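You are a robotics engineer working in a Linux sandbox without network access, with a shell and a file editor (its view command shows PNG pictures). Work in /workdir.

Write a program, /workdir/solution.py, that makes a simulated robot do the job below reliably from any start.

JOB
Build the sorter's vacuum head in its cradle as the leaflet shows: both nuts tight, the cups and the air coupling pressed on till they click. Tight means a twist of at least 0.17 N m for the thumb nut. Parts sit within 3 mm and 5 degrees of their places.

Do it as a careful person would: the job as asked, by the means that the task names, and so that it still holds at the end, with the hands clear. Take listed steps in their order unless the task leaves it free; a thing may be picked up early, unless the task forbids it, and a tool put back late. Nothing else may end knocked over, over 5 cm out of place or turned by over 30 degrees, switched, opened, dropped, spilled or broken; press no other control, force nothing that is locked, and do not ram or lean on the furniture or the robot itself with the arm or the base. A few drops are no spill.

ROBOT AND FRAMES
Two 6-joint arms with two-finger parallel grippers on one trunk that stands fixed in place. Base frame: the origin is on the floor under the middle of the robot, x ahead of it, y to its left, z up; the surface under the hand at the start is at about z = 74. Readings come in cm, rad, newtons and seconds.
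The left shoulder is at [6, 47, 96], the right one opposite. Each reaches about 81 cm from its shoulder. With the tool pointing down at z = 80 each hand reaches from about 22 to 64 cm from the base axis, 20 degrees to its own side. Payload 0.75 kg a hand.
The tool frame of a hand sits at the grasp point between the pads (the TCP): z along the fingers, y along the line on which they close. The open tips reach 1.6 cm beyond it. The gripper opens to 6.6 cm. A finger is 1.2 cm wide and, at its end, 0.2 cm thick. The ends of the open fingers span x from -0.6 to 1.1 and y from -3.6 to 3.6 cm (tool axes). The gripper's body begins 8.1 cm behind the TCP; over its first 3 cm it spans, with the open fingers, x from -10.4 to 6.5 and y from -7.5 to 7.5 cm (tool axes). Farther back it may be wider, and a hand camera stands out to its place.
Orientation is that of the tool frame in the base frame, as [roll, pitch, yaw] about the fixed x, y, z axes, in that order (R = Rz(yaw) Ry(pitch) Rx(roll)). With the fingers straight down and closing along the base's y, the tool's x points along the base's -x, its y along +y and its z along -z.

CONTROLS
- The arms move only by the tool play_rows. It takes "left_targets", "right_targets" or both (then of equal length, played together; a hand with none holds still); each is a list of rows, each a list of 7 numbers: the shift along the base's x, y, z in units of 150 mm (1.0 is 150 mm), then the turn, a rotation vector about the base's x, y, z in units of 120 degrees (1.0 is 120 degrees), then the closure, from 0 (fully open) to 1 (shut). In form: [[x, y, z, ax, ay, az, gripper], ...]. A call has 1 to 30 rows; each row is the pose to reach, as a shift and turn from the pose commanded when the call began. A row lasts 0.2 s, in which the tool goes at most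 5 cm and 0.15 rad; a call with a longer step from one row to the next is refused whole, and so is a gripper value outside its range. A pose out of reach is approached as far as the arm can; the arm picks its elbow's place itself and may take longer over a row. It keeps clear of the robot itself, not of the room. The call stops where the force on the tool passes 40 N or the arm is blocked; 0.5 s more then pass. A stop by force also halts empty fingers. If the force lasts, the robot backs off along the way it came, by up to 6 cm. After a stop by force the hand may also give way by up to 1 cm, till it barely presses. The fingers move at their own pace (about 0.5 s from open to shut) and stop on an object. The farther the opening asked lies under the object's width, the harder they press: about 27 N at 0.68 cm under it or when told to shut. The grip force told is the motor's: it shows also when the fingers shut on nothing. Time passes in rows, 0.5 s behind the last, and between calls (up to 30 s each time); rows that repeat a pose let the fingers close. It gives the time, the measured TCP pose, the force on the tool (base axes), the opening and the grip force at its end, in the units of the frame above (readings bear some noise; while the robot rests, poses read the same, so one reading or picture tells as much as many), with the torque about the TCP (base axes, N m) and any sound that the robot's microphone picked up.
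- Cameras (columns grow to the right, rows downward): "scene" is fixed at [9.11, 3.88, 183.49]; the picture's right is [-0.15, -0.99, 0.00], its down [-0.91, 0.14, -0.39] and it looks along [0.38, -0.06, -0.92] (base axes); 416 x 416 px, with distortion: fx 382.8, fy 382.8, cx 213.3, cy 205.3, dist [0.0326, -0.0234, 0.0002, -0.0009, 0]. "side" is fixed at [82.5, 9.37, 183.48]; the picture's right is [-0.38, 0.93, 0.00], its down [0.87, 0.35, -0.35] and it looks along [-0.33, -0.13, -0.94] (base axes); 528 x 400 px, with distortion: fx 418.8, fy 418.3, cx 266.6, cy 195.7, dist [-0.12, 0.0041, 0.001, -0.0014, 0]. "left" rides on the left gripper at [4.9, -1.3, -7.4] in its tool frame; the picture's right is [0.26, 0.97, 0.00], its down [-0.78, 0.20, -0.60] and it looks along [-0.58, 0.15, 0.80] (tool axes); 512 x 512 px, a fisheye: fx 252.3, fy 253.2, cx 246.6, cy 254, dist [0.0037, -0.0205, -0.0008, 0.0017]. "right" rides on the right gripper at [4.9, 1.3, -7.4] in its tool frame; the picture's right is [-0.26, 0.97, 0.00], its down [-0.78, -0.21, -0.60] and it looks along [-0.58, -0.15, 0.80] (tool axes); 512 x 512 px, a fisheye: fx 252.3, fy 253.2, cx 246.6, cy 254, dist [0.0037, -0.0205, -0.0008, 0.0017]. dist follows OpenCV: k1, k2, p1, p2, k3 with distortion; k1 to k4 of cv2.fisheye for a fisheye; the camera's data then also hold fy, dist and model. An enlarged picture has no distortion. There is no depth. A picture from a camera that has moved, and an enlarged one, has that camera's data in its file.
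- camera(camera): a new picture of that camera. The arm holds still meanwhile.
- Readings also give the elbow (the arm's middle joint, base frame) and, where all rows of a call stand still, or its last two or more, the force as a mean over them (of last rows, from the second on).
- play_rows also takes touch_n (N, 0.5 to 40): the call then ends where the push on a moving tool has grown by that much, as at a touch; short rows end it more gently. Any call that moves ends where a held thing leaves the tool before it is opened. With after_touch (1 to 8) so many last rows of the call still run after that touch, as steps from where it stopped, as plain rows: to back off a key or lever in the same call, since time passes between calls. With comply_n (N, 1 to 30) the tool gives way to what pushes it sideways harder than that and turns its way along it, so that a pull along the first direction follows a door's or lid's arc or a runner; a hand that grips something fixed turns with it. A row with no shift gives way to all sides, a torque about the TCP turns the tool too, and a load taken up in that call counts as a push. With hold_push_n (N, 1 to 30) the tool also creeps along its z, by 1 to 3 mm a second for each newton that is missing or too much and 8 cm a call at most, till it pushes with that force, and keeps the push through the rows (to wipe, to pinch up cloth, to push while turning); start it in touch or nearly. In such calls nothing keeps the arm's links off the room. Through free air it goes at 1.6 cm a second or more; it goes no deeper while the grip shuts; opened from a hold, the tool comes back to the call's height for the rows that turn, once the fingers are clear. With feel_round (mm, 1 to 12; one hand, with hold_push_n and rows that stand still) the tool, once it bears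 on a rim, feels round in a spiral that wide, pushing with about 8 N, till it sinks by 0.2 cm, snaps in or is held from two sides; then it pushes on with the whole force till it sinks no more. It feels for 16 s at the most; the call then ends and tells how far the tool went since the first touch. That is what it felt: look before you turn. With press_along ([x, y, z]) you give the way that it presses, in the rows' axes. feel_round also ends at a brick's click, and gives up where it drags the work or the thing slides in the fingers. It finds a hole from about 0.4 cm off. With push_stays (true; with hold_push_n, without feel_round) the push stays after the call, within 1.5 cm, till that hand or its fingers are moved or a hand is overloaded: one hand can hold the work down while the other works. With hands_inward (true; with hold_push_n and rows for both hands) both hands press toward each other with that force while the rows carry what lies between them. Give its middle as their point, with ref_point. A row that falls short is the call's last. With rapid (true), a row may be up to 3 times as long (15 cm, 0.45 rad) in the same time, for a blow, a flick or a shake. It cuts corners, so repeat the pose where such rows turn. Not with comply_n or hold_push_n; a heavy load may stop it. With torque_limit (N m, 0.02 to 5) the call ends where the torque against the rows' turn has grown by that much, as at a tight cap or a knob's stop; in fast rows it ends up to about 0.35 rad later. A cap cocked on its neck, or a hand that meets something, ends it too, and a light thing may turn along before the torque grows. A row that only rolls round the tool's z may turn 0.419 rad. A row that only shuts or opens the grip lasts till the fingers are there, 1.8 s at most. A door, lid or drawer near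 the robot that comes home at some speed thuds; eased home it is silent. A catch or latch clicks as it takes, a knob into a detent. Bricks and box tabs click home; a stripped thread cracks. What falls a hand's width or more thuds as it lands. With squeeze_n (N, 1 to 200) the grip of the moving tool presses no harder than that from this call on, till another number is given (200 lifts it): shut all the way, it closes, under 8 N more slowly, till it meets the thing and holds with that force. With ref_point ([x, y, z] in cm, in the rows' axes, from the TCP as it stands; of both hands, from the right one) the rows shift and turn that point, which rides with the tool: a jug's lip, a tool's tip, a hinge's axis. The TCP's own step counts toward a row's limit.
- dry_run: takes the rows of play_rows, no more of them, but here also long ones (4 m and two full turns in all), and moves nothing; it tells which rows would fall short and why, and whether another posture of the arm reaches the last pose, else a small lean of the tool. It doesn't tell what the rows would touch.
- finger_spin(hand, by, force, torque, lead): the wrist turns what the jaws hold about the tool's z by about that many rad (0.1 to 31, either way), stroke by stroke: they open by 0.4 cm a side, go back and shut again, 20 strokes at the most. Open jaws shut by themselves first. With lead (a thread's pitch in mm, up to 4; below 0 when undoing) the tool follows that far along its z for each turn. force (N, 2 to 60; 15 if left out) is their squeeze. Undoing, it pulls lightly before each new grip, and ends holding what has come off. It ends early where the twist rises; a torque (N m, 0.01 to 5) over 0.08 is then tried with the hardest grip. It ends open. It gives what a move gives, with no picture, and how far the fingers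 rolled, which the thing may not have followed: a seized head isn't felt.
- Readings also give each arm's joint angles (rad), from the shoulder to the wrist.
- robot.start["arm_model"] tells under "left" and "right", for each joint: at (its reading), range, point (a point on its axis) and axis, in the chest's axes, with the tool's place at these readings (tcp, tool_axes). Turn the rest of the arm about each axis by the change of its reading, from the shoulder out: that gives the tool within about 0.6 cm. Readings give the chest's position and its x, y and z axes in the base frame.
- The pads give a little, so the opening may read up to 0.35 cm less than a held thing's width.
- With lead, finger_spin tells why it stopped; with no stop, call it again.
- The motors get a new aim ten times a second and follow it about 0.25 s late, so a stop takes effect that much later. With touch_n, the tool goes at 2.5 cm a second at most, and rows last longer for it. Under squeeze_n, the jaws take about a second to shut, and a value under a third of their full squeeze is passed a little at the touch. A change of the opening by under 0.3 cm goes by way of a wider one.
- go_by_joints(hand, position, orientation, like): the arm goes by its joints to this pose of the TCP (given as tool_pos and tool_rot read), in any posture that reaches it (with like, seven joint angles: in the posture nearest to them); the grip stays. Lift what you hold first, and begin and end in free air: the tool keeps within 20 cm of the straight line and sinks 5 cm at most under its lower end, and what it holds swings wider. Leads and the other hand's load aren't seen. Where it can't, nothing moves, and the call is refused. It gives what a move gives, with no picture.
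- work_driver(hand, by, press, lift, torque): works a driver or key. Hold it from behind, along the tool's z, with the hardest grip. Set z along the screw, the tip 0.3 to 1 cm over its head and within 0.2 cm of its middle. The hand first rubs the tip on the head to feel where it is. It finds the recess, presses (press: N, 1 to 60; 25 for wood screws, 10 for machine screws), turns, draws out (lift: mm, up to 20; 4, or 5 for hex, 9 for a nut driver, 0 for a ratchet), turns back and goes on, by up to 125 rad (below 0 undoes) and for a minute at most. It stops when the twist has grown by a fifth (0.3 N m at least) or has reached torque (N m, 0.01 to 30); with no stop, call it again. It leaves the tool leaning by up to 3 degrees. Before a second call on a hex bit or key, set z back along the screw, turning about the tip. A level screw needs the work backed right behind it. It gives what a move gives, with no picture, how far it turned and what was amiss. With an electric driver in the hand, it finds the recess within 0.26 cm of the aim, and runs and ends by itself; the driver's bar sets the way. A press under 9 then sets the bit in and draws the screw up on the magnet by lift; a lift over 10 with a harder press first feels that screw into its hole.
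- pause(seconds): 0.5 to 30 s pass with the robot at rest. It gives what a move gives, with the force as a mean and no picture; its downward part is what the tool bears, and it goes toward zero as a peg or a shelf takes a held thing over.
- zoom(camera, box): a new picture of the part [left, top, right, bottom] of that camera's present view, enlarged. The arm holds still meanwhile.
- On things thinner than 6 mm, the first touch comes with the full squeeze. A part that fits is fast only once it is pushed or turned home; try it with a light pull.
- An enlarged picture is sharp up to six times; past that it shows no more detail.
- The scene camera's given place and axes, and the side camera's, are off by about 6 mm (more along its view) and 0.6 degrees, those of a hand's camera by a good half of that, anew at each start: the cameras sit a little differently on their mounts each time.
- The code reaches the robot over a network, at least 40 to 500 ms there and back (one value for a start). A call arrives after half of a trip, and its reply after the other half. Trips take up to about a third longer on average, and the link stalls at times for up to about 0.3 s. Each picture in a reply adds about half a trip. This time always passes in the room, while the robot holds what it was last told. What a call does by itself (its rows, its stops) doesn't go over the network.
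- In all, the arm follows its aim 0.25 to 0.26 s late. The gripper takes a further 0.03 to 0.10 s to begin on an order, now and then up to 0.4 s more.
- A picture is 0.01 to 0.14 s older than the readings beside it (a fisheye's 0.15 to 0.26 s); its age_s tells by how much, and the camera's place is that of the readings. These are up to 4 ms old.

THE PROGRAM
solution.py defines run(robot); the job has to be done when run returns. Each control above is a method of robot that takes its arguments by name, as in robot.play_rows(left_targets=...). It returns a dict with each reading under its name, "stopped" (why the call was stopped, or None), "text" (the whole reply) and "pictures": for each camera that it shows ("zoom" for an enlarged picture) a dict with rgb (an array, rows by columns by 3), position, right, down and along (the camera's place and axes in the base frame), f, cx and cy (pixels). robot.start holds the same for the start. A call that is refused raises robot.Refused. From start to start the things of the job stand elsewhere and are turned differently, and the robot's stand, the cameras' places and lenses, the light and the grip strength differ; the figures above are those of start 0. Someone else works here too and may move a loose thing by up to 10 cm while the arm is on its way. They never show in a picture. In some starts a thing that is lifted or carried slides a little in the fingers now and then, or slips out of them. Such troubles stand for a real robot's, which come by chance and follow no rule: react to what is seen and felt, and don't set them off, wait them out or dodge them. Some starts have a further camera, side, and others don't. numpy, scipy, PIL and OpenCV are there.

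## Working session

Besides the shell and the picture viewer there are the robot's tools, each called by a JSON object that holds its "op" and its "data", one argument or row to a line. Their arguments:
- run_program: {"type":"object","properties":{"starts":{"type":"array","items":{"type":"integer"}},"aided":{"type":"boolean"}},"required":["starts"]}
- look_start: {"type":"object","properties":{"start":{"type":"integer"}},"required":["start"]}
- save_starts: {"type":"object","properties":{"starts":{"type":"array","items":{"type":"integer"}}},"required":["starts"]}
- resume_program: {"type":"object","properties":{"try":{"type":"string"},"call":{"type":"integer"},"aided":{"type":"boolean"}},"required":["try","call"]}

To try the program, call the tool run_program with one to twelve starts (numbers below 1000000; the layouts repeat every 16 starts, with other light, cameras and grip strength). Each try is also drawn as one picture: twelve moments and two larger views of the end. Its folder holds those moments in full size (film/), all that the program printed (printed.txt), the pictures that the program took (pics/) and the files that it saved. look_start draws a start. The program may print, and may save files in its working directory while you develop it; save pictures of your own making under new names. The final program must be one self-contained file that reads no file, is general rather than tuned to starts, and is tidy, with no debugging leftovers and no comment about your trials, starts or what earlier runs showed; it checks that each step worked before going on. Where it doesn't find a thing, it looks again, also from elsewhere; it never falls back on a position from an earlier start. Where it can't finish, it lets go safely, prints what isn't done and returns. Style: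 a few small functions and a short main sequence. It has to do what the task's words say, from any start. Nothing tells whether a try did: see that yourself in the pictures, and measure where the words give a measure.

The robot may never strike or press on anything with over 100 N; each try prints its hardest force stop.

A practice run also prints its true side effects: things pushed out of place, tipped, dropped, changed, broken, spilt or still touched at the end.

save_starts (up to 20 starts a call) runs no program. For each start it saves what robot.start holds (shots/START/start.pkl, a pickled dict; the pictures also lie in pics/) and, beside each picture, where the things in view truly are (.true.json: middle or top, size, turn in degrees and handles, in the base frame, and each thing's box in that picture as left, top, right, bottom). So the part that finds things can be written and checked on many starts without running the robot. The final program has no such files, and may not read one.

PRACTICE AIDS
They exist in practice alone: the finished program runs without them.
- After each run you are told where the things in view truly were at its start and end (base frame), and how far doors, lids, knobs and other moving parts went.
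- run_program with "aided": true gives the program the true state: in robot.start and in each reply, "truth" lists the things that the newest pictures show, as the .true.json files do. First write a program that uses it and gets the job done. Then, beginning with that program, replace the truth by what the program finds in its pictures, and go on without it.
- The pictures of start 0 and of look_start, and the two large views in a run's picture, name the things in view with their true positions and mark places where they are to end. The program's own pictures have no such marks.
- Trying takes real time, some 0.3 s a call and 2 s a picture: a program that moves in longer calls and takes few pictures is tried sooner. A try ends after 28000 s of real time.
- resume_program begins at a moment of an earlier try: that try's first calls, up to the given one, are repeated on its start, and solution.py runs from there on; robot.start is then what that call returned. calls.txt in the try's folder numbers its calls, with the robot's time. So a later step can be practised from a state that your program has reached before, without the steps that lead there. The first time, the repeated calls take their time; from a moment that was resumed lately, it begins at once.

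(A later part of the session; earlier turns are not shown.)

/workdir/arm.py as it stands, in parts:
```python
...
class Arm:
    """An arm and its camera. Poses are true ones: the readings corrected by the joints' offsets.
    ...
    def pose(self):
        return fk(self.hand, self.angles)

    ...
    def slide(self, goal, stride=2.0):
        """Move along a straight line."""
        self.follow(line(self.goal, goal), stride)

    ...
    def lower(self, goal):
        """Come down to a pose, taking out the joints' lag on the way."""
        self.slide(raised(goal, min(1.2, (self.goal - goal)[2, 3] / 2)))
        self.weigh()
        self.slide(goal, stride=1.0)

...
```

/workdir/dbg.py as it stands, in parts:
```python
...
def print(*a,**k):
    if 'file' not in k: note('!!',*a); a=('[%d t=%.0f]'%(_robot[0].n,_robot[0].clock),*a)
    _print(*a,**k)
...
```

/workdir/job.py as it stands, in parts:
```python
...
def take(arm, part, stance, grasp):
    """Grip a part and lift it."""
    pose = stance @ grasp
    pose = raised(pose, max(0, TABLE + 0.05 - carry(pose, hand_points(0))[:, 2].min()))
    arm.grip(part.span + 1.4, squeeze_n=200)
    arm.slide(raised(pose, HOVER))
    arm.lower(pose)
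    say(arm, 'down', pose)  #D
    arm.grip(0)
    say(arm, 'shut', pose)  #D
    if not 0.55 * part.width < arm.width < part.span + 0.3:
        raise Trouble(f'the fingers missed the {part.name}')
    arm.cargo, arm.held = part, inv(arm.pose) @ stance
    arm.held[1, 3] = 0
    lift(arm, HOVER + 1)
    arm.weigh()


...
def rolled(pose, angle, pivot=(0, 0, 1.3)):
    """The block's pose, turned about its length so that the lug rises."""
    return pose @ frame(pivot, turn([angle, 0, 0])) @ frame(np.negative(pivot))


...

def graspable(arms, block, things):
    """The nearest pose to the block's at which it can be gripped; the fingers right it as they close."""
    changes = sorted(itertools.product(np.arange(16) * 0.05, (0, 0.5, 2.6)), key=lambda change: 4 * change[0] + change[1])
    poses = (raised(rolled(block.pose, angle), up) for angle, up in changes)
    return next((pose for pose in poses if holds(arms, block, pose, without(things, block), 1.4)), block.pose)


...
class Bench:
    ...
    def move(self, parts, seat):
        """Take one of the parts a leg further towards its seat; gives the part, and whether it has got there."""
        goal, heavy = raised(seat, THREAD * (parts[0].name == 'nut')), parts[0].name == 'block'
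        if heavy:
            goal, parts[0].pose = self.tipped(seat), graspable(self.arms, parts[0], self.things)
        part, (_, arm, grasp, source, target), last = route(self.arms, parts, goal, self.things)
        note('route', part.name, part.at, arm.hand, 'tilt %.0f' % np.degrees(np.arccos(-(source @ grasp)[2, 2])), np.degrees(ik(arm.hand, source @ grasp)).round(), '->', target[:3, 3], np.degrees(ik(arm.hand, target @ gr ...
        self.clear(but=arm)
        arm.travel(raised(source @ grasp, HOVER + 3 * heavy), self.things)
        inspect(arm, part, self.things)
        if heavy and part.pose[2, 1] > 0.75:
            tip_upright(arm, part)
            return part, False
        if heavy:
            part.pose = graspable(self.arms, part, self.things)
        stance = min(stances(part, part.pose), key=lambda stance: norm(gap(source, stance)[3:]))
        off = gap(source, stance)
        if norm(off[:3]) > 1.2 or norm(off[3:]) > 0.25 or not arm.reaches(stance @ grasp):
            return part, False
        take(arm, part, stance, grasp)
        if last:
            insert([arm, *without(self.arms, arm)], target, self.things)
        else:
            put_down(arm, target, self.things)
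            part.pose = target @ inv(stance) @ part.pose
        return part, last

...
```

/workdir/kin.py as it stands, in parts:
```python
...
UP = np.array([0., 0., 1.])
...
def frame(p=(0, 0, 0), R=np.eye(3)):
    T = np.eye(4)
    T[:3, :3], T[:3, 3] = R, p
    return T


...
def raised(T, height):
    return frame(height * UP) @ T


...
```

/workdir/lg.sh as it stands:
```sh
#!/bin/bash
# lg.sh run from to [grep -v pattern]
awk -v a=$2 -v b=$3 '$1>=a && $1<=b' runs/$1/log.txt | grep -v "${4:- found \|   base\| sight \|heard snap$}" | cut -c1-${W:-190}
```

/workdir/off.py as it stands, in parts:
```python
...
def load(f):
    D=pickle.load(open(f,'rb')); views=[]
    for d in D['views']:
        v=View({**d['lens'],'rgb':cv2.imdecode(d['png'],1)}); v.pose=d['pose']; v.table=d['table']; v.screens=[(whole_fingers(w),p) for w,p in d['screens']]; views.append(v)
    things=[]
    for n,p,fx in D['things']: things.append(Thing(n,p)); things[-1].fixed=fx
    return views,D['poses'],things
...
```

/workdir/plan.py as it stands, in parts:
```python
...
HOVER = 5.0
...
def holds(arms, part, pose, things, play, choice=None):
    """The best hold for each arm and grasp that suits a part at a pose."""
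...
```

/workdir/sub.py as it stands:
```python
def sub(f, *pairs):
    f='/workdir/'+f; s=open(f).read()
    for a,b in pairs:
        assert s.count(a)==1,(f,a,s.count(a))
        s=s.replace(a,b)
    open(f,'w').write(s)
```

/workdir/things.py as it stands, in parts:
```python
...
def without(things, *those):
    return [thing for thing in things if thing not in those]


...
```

```bash
cd /workdir && for s in 1 4 10 2; do echo "=== $s"; W=170 ./lg.sh 040_start$s 50 400; done
```

```text
=== 1
  52  109 down l [0.13 -0.05 0.17 | -0.2 -0.4 0.0] F [-3  2  3] w 4.99 
  53  111 shut l [0.11 -0.04 0.08 | -0.2 -0.4 0.0] F [-3  2  5] w 3.6 
  55  117 !! the block slipped out of the fingers; trying again
  65  141 seated block 0.36 [-0.04 0.02 0.26 | 0.2 0.1 -0.0]
  85  155 route block [53.14  6.36 74.01] left tilt 9 [-41.  64.  39.  -1.  68.  94.] -> [33.  9. 74.] [-55.  38.  91.  -0.  51.  95.] False 8.6
  88  178 inspect block [-0.74 0.41 2.10 | 9.1 -3.0 1.8] 0.95^ 0.95^ 0.95^ 0.95^ 0.95^
  88  178 route block [52.4   6.78 76.11] left tilt 10 [-44.  66.  31.   9.  78. -91.] -> [33.  9. 74.] [-54.  38.  91.  -0.  51. -84.] False 8.5
  91  197 inspect block [0.29 -0.30 0.07 | 0.2 0.5 0.1] 0.99^
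  95  204 down l [0.10 -0.13 0.31 | -0.4 -0.3 0.1] F [ 4 -3 10] w 4.9 
  96  205 shut l [0.07 -0.11 0.15 | -0.3 -0.4 0.1] F [ 5 -4  8] w 3.6 
  97  207 haul l [-0.15 0.20 -0.86 | 0.6 0.9 0.3] F [-6  6 -4] w 3.6 
  98  209 haul l [0.05 0.00 0.41 | -0.3 -0.2 0.1] F [ 10 -10   1] w 3.56 
  99  212 haul l [-0.28 0.22 -0.83 | 0.0 0.8 0.5] F [ 9 -9 -8] w 3.56 
 103  219 put l [0.01 -0.13 0.13 | -0.4 -0.4 -0.2] F [ 0 -1  7] w 3.56 
 107  225 route block [33.  9. 74.] left tilt 40 [-36.  51.  77. -38.  74. -48.] -> [56.82  0.51 75.67] [ -31.   68.   39.  -40.   56. -102.] True 4.5
 109  228 inspect block [0.09 -0.11 -0.04 | 0.1 0.1 0.0] 0.96^ 0.96^ 0.96^
 113  234 down l [0.10 0.01 -0.06 | -0.0 -0.2 0.2] F [-6  5  4] w 4.99 
 114  236 shut l [0.18 -0.02 -0.08 | -0.2 -0.1 0.1] F [-6  6  4] w 3.6 
 119  248 line_up 0.92 [-0.06 0.16 -0.10 | 0.1 2.1 0.2]
 121  253 near l [-0.09 0.02 0.02 | -0.4 0.1 0.3] F [-14  -3  -1] w 3.6 
 123  257 pressed l [0.24 0.09 0.20 | -0.6 -0.6 -0.1] F [-17  -4  -1] w 3.6 
 129  263 seated block 0.94 [0.05 0.02 -0.01 | -0.1 -0.1 0.2]
 129  263 == done block real 346
 129  263 times {'go_by_joints': (6, 10), 'play_rows': (65, 219), 'zoom': (34, 41), 'camera': (24, 47)} real 346 cpu 28
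=== 4
  52   93 down l [0.04 0.06 0.02 | -0.2 -0.0 -0.5] F [-8  3  3] w 5.0 
  53   95 shut l [0.14 0.01 -0.04 | -0.3 -0.3 -0.4] F [5 0 4] w 3.6 
  55  101 DROP 4 -1.2 1 3
  57  103 !! dropped on purpose; trying again
  67  127 seated block 0.43 [0.04 0.11 0.30 | 0.9 -0.3 0.0]
  87  139 route block [56.25  1.5  74.5 ] left tilt 40 [ -31.   63.   51.  -43.   48. -103.] -> [57.08  0.15 75.74] [ -32.   67.   40.  -40.   54. -101.] True 6.8
  90  155 inspect block [-0.03 -0.32 1.99 | 1.0 9.8 -1.8] 0.95^ 0.95^ 0.95^ 0.95^ 0.95^
  90  155 route block [56.35  1.19 76.47] left tilt 38 [ -31.   67.   38.  -38.   60. -111.] -> [57.08  0.15 75.74] [ -32.   67.   40.  -40.   54. -101.] True 6.7
  92  167 inspect block [0.10 0.07 0.02 | -0.3 0.8 -0.0] 0.91^ 0.91^ 0.91^
  96  172 down l [-0.03 -0.07 0.10 | -0.3 -0.1 0.1] F [-2  1  3] w 5.0 
  97  173 shut l [-0.08 -0.04 0.02 | -0.2 0.2 0.1] F [-13   7   4] w 3.6 
  98  175 haul l [-0.07 0.30 -0.79 | 0.7 0.4 0.0] F [-14   8  -3] w 3.6 
  99  177 haul l [0.14 0.13 0.07 | -0.3 -0.4 0.2] F [ 16 -10  -6] w 3.57 
 100  180 haul l [0.22 0.03 -0.26 | 0.2 0.4 0.6] F [ 8 -6 -9] w 3.57 
 105  188 line_up 0.89 [0.04 0.06 0.01 | -0.4 -4.8 -0.1]
 108  190 line_up 0.90 [0.05 -0.12 0.03 | -0.2 -0.1 -0.0]
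 110  194 near l [0.01 0.01 -0.11 | 0.0 -0.1 -0.0] F [-16  -2  -2] w 3.57 
 112  198 pressed l [0.40 0.19 1.06 | -0.4 -1.0 0.1] F [-13  -3  -3] w 3.57 
 113  199 haul l [-0.07 0.01 -0.01 | 0.2 0.1 -0.1] F [-14   9  -3] w 3.57 
 114  201 haul l [0.22 -0.10 0.29 | -0.3 -0.2 0.5] F [ 16 -12  -8] w 3.57 
 115  204 haul l [0.54 -0.20 0.18 | -0.6 0.3 0.9] F [10 -5 -9] w 3.57 
 119  207 line_up 0.86 [-0.03 0.02 -0.05 | -0.2 0.9 0.0]
 121  211 near l [-0.07 0.28 -0.14 | 0.1 -0.1 -0.0] F [-14  -2  -2] w 3.57 
 123  230 pressed l [0.08 0.02 -0.06 | -3.4 -0.6 -0.7] F [-19  -3  -3] w 3.6 left hand out of reach, approached as far as the arm can: row 3 (row 3: joint 2 at its end (1
 129  235 seated block 0.93 [-0.08 -0.01 0.01 | -0.0 -0.2 0.0]
 129  235 == done block real 336
 129  235 times {'go_by_joints': (6, 9), 'play_rows': (62, 223), 'zoom': (34, 30), 'camera': (27, 46)} real 336 cpu 29
=== 10
  53   86 down l [0.04 -0.07 -0.05 | -0.1 -0.1 -0.0] F [-4  0  2] w 5.0 
  54   87 shut l [0.06 -0.07 -0.06 | -0.1 -0.1 -0.2] F [-5  0  4] w 3.6 
  56   92 DROP 10 -3.8 0 0
  58   95 !! dropped on purpose; trying again
  68  116 seated block 0.38 [-0.01 -0.00 0.32 | 1.3 -0.1 -0.0]
  88  128 route block [51.94 -0.07 74.58] left tilt 25 [-46.  59.  53.  -1.  44.  56.] -> [33. 12. 74.] [-46.  34. 102. -22.  42.  90.] False 9.1
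  91  141 inspect block [0.51 -0.09 1.80 | 9.6 19.6 -1.7] 0.95^ 0.95^ 0.95^ 0.95^ 0.95^
  91  141 !! no way to take the block to its place; trying again
  97  168 seated block 0.38 [-0.09 0.02 0.30 | 0.9 -0.0 0.0]
 117  180 route block [51.94 -0.07 74.58] left tilt 25 [-46.  59.  53.  -1.  44.  56.] -> [33. 12. 74.] [-46.  34. 102. -22.  42.  90.] False 9.1
 120  194 inspect block [0.49 -0.06 1.77 | 9.6 19.7 -1.6] 0.95^ 0.95^ 0.95^ 0.95^ 0.95^
 120  194 !! no way to take the block to its place; trying again
 126  223 seated block 0.40 [-0.03 0.04 0.28 | 0.6 0.1 0.0]
 164  270 route block [51.94 -0.07 74.58] left tilt 25 [-46.  59.  53.  -1.  44.  56.] -> [33. 12. 74.] [-46.  34. 102. -22.  42.  90.] False 9.1
 167  290 inspect block [0.40 -0.11 1.78 | 9.5 19.8 -1.9] 0.95^ 0.95^ 0.95^ 0.95^ 0.95^
 167  290 !! The vacuum head is not finished: no way to take the block to its place.
 167  290 times {'go_by_joints': (3, 3), 'play_rows': (62, 244), 'zoom': (66, 43), 'camera': (36, 55)} real 418 cpu 73
=== 2
  52   85 down l [0.07 0.03 -0.10 | 0.1 0.4 -0.1] F [-6  4  5] w 4.99 
  53   86 shut l [0.09 0.03 -0.13 | -0.0 0.4 -0.2] F [-2  2  4] w 3.59 
  55   90 DROP 2 -3 0 0
  57   92 !! dropped on purpose; trying again
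  67  114 seated block 0.31 [0.04 0.07 0.25 | -0.3 0.5 -0.0]
  87  126 route block [51.25 -0.75 74.5 ] left tilt 40 [-35.  59.  59. -46.  47. -97.] -> [56.76 -0.4  75.74] [ -32.   68.   39.  -40.   54. -102.] True 6.7
  90  139 inspect block [0.37 -0.21 1.29 | -0.2 -90.0 0.3] 0.96L 0.96L 0.96L 0.96L 0.96L
  96  157 route block [53.42 -0.97 74.49] left tilt 40 [ -34.   64.   49.  -44.   51. -100.] -> [56.76 -0.4  75.74] [ -32.   68.   39.  -40.   54. -102.] True 6.9
  98  159 inspect block [-0.80 0.12 0.56 | 0.1 -34.9 0.0] 0.94^ 0.94^ 0.94^ 0.94^ 0.94^
  98  159 route block [52.62 -0.85 75.06] left tilt 38 [-52.  56.  63.  32.  30.  20.] -> [33. 12. 74.] [-48.  31. 108. -19.  32.  58.] False 8.4
 101  179 inspect block [-0.17 -0.02 -0.09 | 0.3 0.0 -0.4] 0.95^ 0.95^ 0.95^
 105  184 down l [-0.12 -1.14 1.68 | -1.2 -1.5 -1.3] F [-12   9  17] w 4.99 
 106  185 shut l [0.17 -1.53 1.91 | -2.3 -1.9 -1.6] F [ 0 -2 14] w 0.0 
 106  185 !! the fingers missed the block; trying again
 116  208 seated block 0.37 [0.19 0.05 0.26 | -0.5 0.2 0.0]
 136  220 !! no way to take the block to its place; trying again
 140  237 seated block 0.36 [-0.06 0.11 0.17 | 1.1 0.3 0.0]
 178  284 route block [53.  -2.  74.5] left tilt 40 [ -35.   65.   47.  -43.   51. -102.] -> [56.76 -0.4  75.74] [ -32.   68.   39.  -40.   54. -102.] True 7.0
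 181  303 inspect block [-0.35 -0.61 0.58 | -0.3 -35.0 0.0] 0.94^ 0.94^ 0.94^ 0.94^ 0.94^
 181  303 route block [52.65 -2.61 75.08] left tilt 38 [-53.  59.  57.  30.  34.  21.] -> [33. 12. 74.] [-48.  31. 108. -19.  32.  58.] False 8.7
 184  323 inspect block [-0.18 0.23 -0.04 | 0.5 0.1 -0.3] 0.92^ 0.92^ 0.92^
 188  328 down l [-0.01 -0.29 0.20 | -0.0 -0.2 -0.3] F [-6  9  2] w 4.99 
 189  329 shut l [-0.01 -0.38 0.10 | -0.1 -0.2 -0.3] F [-4  2  3] w 3.59 
 190  331 haul l [-0.01 0.46 -0.96 | 0.9 1.1 0.5] F [-8 11 -3] w 3.59 
 191  332 haul l [-0.02 0.31 -1.20 | 1.0 0.7 -0.2] F [ 10 -14 -10] w 3.59 
 192  335 haul l [0.28 0.26 -0.84 | 0.6 0.6 0.2] F [  4  -6 -10] w 3.59 
 196  341 put l [-0.07 0.01 0.07 | -0.1 0.2 -0.3] F [-1  1  2] w 3.59 
 200  345 route block [33. 12. 74.] left tilt 40 [-35.  31. 124. -92.  32. -41.] -> [56.76 -0.4  75.74] [ -32.   68.   39.  -40.   54. -102.] True 4.7
 203  354 inspect block [0.04 -0.03 0.02 | 0.0 0.1 0.3] 1.00^
 207  358 down l [0.18 0.05 -0.03 | 0.1 -0.4 0.5] F [-3  2  3] w 4.99 
 208  360 shut l [0.13 -0.00 -0.04 | -0.0 -0.6 0.0] F [-2  3  6] w 3.59 
 213  370 line_up 0.80 [0.05 -0.10 -0.16 | 0.1 0.7 -0.3]
 215  372 near l [0.02 0.07 0.05 | -0.1 -0.0 0.1] F [-15  -3  -1] w 3.59 
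 217  376 pressed l [0.13 0.05 -0.41 | -0.5 -0.5 -0.2] F [-8 -2 -5] w 3.59 
 223  380 seated block 0.93 [-0.03 -0.08 -0.01 | -0.1 -0.0 -0.0]
 223  380 == done block real 526
 223  380 times {'go_by_joints': (7, 9), 'play_rows': (107, 327), 'zoom': (66, 50), 'camera': (43, 68)} real 526 cpu 73
```

```bash
cd /workdir && export OMP_NUM_THREADS=1 && cat k18.py | head -30; cat > k22.py <<'E'
exec(open('/workdir/off.py').read())
import time
def arms_of(run):
    S=pickle.load(open(sorted(glob.glob(f'runs/{run}/state*.pkl'))[0],'rb')); out=[]
    for d in S['arms']:
        a=Arm.__new__(Arm); a.__dict__.update(d); out.append(a)
    return out
if __name__=='__main__':
  run,n=sys.argv[1],int(sys.argv[2])
  views,poses,things=load(f'runs/{run}/o{n:04d}_inspect.pkl'); arms=arms_of(run)
  block=[t for t in things if t.name=='block'][0]; block.pose=poses[0]; others=without(things,block)
  print([(t.name,t.at) for t in things if norm(t.at-block.at)<18]); print(block.at,np.degrees(Rotation.from_matrix(block.pose[:3,:3]).as_euler('xyz')))
  for up in (0,0.5,1,2.6):
    for angle in np.arange(0,16,1)*0.05:
        H=holds(arms,block,raised(rolled(block.pose,angle),up),others,1.4)
        if H: print(up,'%.2f'%angle,{(k[0].hand,k[1]):round(h.cost,1) for k,h in H.items()})
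E
python k22.py 040_start10 91
```

```text
exec(open('/workdir/off.py').read())
import time,glob
class A:
    def __init__(s,h,o): s.hand=h; s.offsets=o
    def reaches(s,p,spare=0.0): return reachable(s.hand,p,s.offsets,spare)
exec(open('/workdir/job.py').read())
for d in sorted(glob.glob('/workdir/runs/03[046]_start*'),key=lambda d:int(d.split('start')[1]))[int(sys.argv[1]):int(sys.argv[2])]:
    S=pickle.load(open(sorted(glob.glob(d+'/state*.pkl'))[0],'rb')); things=[]
    arms=[A(a['hand'],a['offsets']) for a in S['arms']]
    for n,p,fx in S['things']: things.append(Thing(n,p)); things[-1].fixed=fx
    b=Bench.__new__(Bench); b.arms=arms; block=[t for t in things if t.name=='block'][0]
    goal=b.tipped(things[0].pose@frame((0,0,PLATE))); yaw=lambda p:np.degrees(np.arctan2(p[1,0],p[0,0]))
    out='%s tip %.0f %s y%.0f'%(d[14:],np.degrees(np.arccos(goal[2,2])),block.at[:2].round(),yaw(block.pose)); t0=time.time()
    for k in range(4):
        _,leg,last=route(arms,[block],goal,things)
        out+=' |%s t%.0f sw%.0f c%.1f-> %s y%.0f'%(leg.arm.hand[0],np.degrees(np.arccos(-(leg.source@leg.grasp)[2,2])),np.degrees(sway(leg.arm,leg.source@leg.grasp,leg.target@leg.grasp)),leg.cost,leg.target[:2,3].round(),yaw(leg.target))
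        block.pose=leg.target
        if last: break
    print(out,'%.0fs'%(time.time()-t0),flush=True)
[('cradle', array([56.3 ,  0.16, 74.  ])), ('block', array([52.45, -0.16, 76.38])), ('cup', array([39.8, -4.4, 74. ])), ('cup', array([50.2,  2.2, 74. ])), ('nut', array([46.3, -2.5, 74. ]))]
[52.45 -0.16 76.38] [  -1.01    5.97 -101.87]
0 0.00 {('right', 1): np.float64(1.6)}
0 0.05 {('left', 0): np.float64(1.6), ('right', 1): np.float64(0.9), ('right', 2): np.float64(1.1)}
0 0.10 {('left', 0): np.float64(1.3), ('right', 1): np.float64(1.1), ('right', 2): np.float64(1.0)}
0 0.15 {('left', 0): np.float64(1.2), ('right', 1): np.float64(1.0), ('right', 2): np.float64(1.0)}
0 0.20 {('left', 0): np.float64(1.3), ('right', 1): np.float64(1.0), ('right', 2): np.float64(1.0)}
0 0.25 {('left', 0): np.float64(1.5), ('right', 1): np.float64(1.1), ('right', 2): np.float64(0.9)}
0 0.30 {('left', 0): np.float64(1.6), ('left', 5): np.float64(2.1), ('left', 6): np.float64(1.8), ('right', 1): np.float64(1.2), ('right', 2): np.float64(1.1)}
0 0.35 {('left', 0): np.float64(1.7), ('left', 5): np.float64(1.6), ('left', 6): np.float64(1.6), ('right', 1): np.float64(1.5), ('right', 2): np.float64(1.2)}
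0 0.40 {('left', 5): np.float64(1.6), ('left', 6): np.float64(1.5), ('right', 1): np.float64(1.7), ('right', 2): np.float64(1.3), ('right', 3): np.float64(2.9)}
0 0.45 {('left', 5): np.float64(1.4), ('left', 6): np.float64(1.5), ('right', 1): np.float64(2.0), ('right', 2): np.float64(1.4), ('right', 3): np.float64(2.7)}
0 0.50 {('left', 5): np.float64(1.5), ('left', 6): np.float64(1.5), ('right', 1): np.float64(2.3), ('right', 2): np.float64(1.5)}
0 0.55 {('left', 5): np.float64(1.6), ('left', 6): np.float64(1.7)}
0.5 0.00 {('right', 1): np.float64(1.3)}
0.5 0.05 {('left', 0): np.float64(1.0), ('right', 1): np.float64(0.8), ('right', 2): np.float64(1.0)}
0.5 0.10 {('left', 0): np.float64(0.8), ('right', 1): np.float64(0.7), ('right', 2): np.float64(0.7)}
0.5 0.15 {('left', 0): np.float64(0.7), ('right', 1): np.float64(0.6), ('right', 2): np.float64(0.6)}
0.5 0.20 {('left', 0): np.float64(0.8), ('right', 1): np.float64(0.6), ('right', 2): np.float64(0.6)}
0.5 0.25 {('left', 0): np.float64(1.0), ('right', 1): np.float64(0.8), ('right', 2): np.float64(0.6)}
0.5 0.30 {('left', 0): np.float64(1.1), ('left', 6): np.float64(1.3), ('right', 1): np.float64(0.9), ('right', 2): np.float64(0.7)}
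0.5 0.35 {('left', 0): np.float64(1.2), ('left', 5): np.float64(1.2), ('left', 6): np.float64(1.1), ('right', 1): np.float64(1.0), ('right', 2): np.float64(0.8)}
0.5 0.40 {('left', 0): np.float64(1.4), ('left', 5): np.float64(1.1), ('left', 6): np.float64(1.1), ('right', 1): np.float64(1.3), ('right', 2): np.float64(1.0), ('right', 3): np.float64(2.3)}
0.5 0.45 {('left', 0): np.float64(1.5), ('left', 5): np.float64(1.1), ('left', 6): np.float64(1.2), ('right', 1): np.float64(1.6), ('right', 2): np.float64(1.0), ('right', 3): np.float64(2.1)}
0.5 0.50 {('left', 0): np.float64(1.6), ('left', 3): np.float64(2.2), ('left', 4): np.float64(1.8), ('left', 5): np.float64(1.2), ('left', 6): np.float64(1.3), ('right', 1): np.float64(1.9), ('right', 2): np.float64(1.2), ('right', 3): np.float64(2.2), ('right', 4): np.float64(2.0)}
0.5 0.55 {('left', 0): np.float64(1.8), ('left', 3): np.float64(1.7), ('left', 4): np.float64(1.7), ('left', 5): np.float64(1.4), ('left', 6): np.float64(1.5), ('right', 2): np.float64(1.3), ('right', 4): np.float64(1.8)}
0.5 0.60 {('left', 3): np.float64(1.6), ('left', 4): np.float64(1.6), ('left', 5): np.float64(1.5), ('left', 6): np.float64(1.6), ('right', 2): np.float64(1.4), ('right', 4): np.float64(1.7)}
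0.5 0.65 {('left', 3): np.float64(1.6), ('left', 4): np.float64(1.7), ('left', 5): np.float64(1.5), ('left', 6): np.float64(1.6), ('right', 2): np.float64(1.5), ('right', 4): np.float64(1.8)}
0.5 0.70 {('left', 4): np.float64(2.0), ('left', 5): np.float64(1.6), ('left', 6): np.float64(1.8), ('right', 2): np.float64(1.6), ('right', 4): np.float64(1.9)}
0.5 0.75 {('left', 3): np.float64(1.7), ('left', 4): np.float64(2.2), ('left', 5): np.float64(1.9), ('right', 4): np.float64(1.8)}
1 0.00 {('right', 1): np.float64(1.2)}
1 0.05 {('left', 0): np.float64(1.0), ('right', 1): np.float64(0.8), ('right', 2): np.float64(0.9)}
1 0.10 {('left', 0): np.float64(0.7), ('right', 1): np.float64(0.7), ('right', 2): np.float64(0.7)}
1 0.15 {('left', 0): np.float64(0.6), ('right', 1): np.float64(0.5), ('right', 2): np.float64(0.5)}
1 0.20 {('left', 0): np.float64(0.5), ('right', 1): np.float64(0.4), ('right', 2): np.float64(0.4)}
1 0.25 {('left', 0): np.float64(0.5), ('right', 1): np.float64(0.4), ('right', 2): np.float64(0.3)}
1 0.30 {('left', 0): np.float64(0.6), ('left', 6): np.float64(0.9), ('right', 1): np.float64(0.4), ('right', 2): np.float64(0.3)}
1 0.35 {('left', 0): np.float64(0.7), ('left', 5): np.float64(0.7), ('left', 6): np.float64(0.7), ('right', 1): np.float64(0.6), ('right', 2): np.float64(0.4)}
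1 0.40 {('left', 0): np.float64(0.9), ('left', 5): np.float64(0.6), ('left', 6): np.float64(0.6), ('right', 1): np.float64(0.9), ('right', 2): np.float64(0.5), ('right', 3): np.float64(1.8)}
1 0.45 {('left', 0): np.float64(1.0), ('left', 5): np.float64(0.6), ('left', 6): np.float64(0.7), ('right', 1): np.float64(1.2), ('right', 2): np.float64(0.7), ('right', 3): np.float64(1.6)}
1 0.50 {('left', 0): np.float64(1.1), ('left', 3): np.float64(1.6), ('left', 4): np.float64(1.3), ('left', 5): np.float64(0.7), ('left', 6): np.float64(0.8), ('right', 1): np.float64(1.6), ('right', 2): np.float64(0.8), ('right', 3): np.float64(1.8), ('right', 4): np.float64(1.4)}
1 0.55 {('left', 0): np.float64(1.3), ('left', 3): np.float64(1.2), ('left', 4): np.float64(1.2), ('left', 5): np.float64(0.9), ('left', 6): np.float64(1.0), ('right', 2): np.float64(0.9), ('right', 4): np.float64(1.3)}
1 0.60 {('left', 0): np.float64(1.5), ('left', 3): np.float64(1.1), ('left', 4): np.float64(1.2), ('left', 5): np.float64(1.0), ('left', 6): np.float64(1.1), ('right', 2): np.float64(1.0), ('right', 4): np.float64(1.3)}
1 0.65 {('left', 0): np.float64(1.7), ('left', 3): np.float64(1.1), ('left', 4): np.float64(1.3), ('left', 5): np.float64(1.2), ('left', 6): np.float64(1.3), ('right', 2): np.float64(1.1), ('right', 4): np.float64(1.4)}
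1 0.70 {('left', 0): np.float64(1.9), ('left', 3): np.float64(1.2), ('left', 4): np.float64(1.5), ('left', 5): np.float64(1.3), ('left', 6): np.float64(1.5), ('right', 2): np.float64(1.3), ('right', 4): np.float64(1.4)}
1 0.75 {('left', 3): np.float64(1.4), ('left', 4): np.float64(1.9), ('left', 5): np.float64(1.6), ('left', 6): np.float64(1.9), ('right', 2): np.float64(1.4), ('right', 4): np.float64(1.5)}
2.6 0.05 {('left', 0): np.float64(1.0), ('right', 1): np.float64(0.9)}
2.6 0.10 {('left', 0): np.float64(0.7), ('right', 1): np.float64(0.7), ('right', 2): np.float64(0.7)}
2.6 0.15 {('left', 0): np.float64(0.6), ('right', 1): np.float64(0.5), ('right', 2): np.float64(0.5)}
2.6 0.20 {('left', 0): np.float64(0.5), ('right', 1): np.float64(0.4), ('right', 2): np.float64(0.4)}
2.6 0.25 {('left', 0): np.float64(0.5), ('right', 1): np.float64(0.4), ('right', 2): np.float64(0.3)}
2.6 0.30 {('left', 0): np.float64(0.5), ('left', 6): np.float64(0.9), ('right', 1): np.float64(0.4), ('right', 2): np.float64(0.3)}
2.6 0.35 {('left', 0): np.float64(0.6), ('left', 5): np.float64(0.7), ('left', 6): np.float64(0.7), ('right', 1): np.float64(0.5), ('right', 2): np.float64(0.3)}
2.6 0.40 {('left', 0): np.float64(0.6), ('left', 5): np.float64(0.5), ('left', 6): np.float64(0.5), ('right', 1): np.float64(0.7), ('right', 2): np.float64(0.3)}
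2.6 0.45 {('left', 0): np.float64(0.6), ('left', 5): np.float64(0.3), ('left', 6): np.float64(0.4), ('right', 1): np.float64(0.9), ('right', 2): np.float64(0.4), ('right', 3): np.float64(1.4)}
2.6 0.50 {('left', 0): np.float64(0.6), ('left', 4): np.float64(1.0), ('left', 5): np.float64(0.3), ('left', 6): np.float64(0.4), ('right', 1): np.float64(1.1), ('right', 2): np.float64(0.4), ('right', 3): np.float64(1.4), ('right', 4): np.float64(0.9)}
2.6 0.55 {('left', 0): np.float64(0.6), ('left', 3): np.float64(0.8), ('left', 4): np.float64(0.8), ('left', 5): np.float64(0.4), ('left', 6): np.float64(0.5), ('right', 2): np.float64(0.4), ('right', 3): np.float64(1.4), ('right', 4): np.float64(0.8)}
2.6 0.60 {('left', 0): np.float64(0.8), ('left', 3): np.float64(0.6), ('left', 4): np.float64(0.7), ('left', 5): np.float64(0.4), ('left', 6): np.float64(0.5), ('right', 2): np.float64(0.4), ('right', 4): np.float64(0.7)}
2.6 0.65 {('left', 0): np.float64(0.9), ('left', 3): np.float64(0.5), ('left', 4): np.float64(0.6), ('left', 5): np.float64(0.4), ('left', 6): np.float64(0.6), ('right', 2): np.float64(0.5), ('right', 4): np.float64(0.7)}
2.6 0.70 {('left', 0): np.float64(1.0), ('left', 3): np.float64(0.5), ('left', 4): np.float64(0.7), ('left', 5): np.float64(0.5), ('left', 6): np.float64(0.6), ('right', 2): np.float64(0.5), ('right', 4): np.float64(0.7)}
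2.6 0.75 {('left', 0): np.float64(1.1), ('left', 3): np.float64(0.5), ('left', 4): np.float64(1.0), ('left', 5): np.float64(0.6), ('left', 6): np.float64(0.8), ('right', 2): np.float64(0.6), ('right', 4): np.float64(0.6)}
```

View /workdir/runs/040_start10/o0091_inspect.jpg

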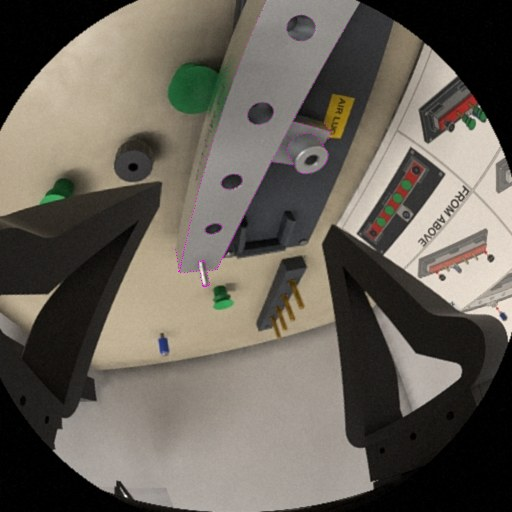

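```bash
cd /workdir && export OMP_NUM_THREADS=1 && python - <<'E'
from sub import sub
sub('arm.py',
('''        self.slide(raised(goal, min(1.2, (self.goal - goal)[2, 3] / 2)))
''','''        way = (self.goal - goal)[:3, 3]
        self.slide(frame(way * min(1.2 / norm(way), 0.5)) @ goal)
'''))
sub('job.py',
('''    arm.slide(raised(pose, HOVER))
    arm.lower(pose)
''','''    arm.slide(frame(HOVER * (UP if part.round else stance[:3, 2])) @ pose)
    arm.lower(pose)
'''),
('def graspable(arms, block, things):','def graspable(arm, block, things):'),
('if holds(arms, block, pose, without(things, block), 1.4)), block.pose)','if holds([arm], block, pose, without(things, block), 1.4)), block.pose)'),
('graspable(self.arms, parts[0], self.things)','graspable(self.arms[0], parts[0], self.things)'),
('graspable(self.arms, part, self.things)','graspable(self.arms[0], part, self.things)'))
E
./build.sh && mkdir -p keep/s041 && cp kin.py vis.py things.py see.py arm.py plan.py job.py keep/s041/
```

```text
1598 solution.py
```

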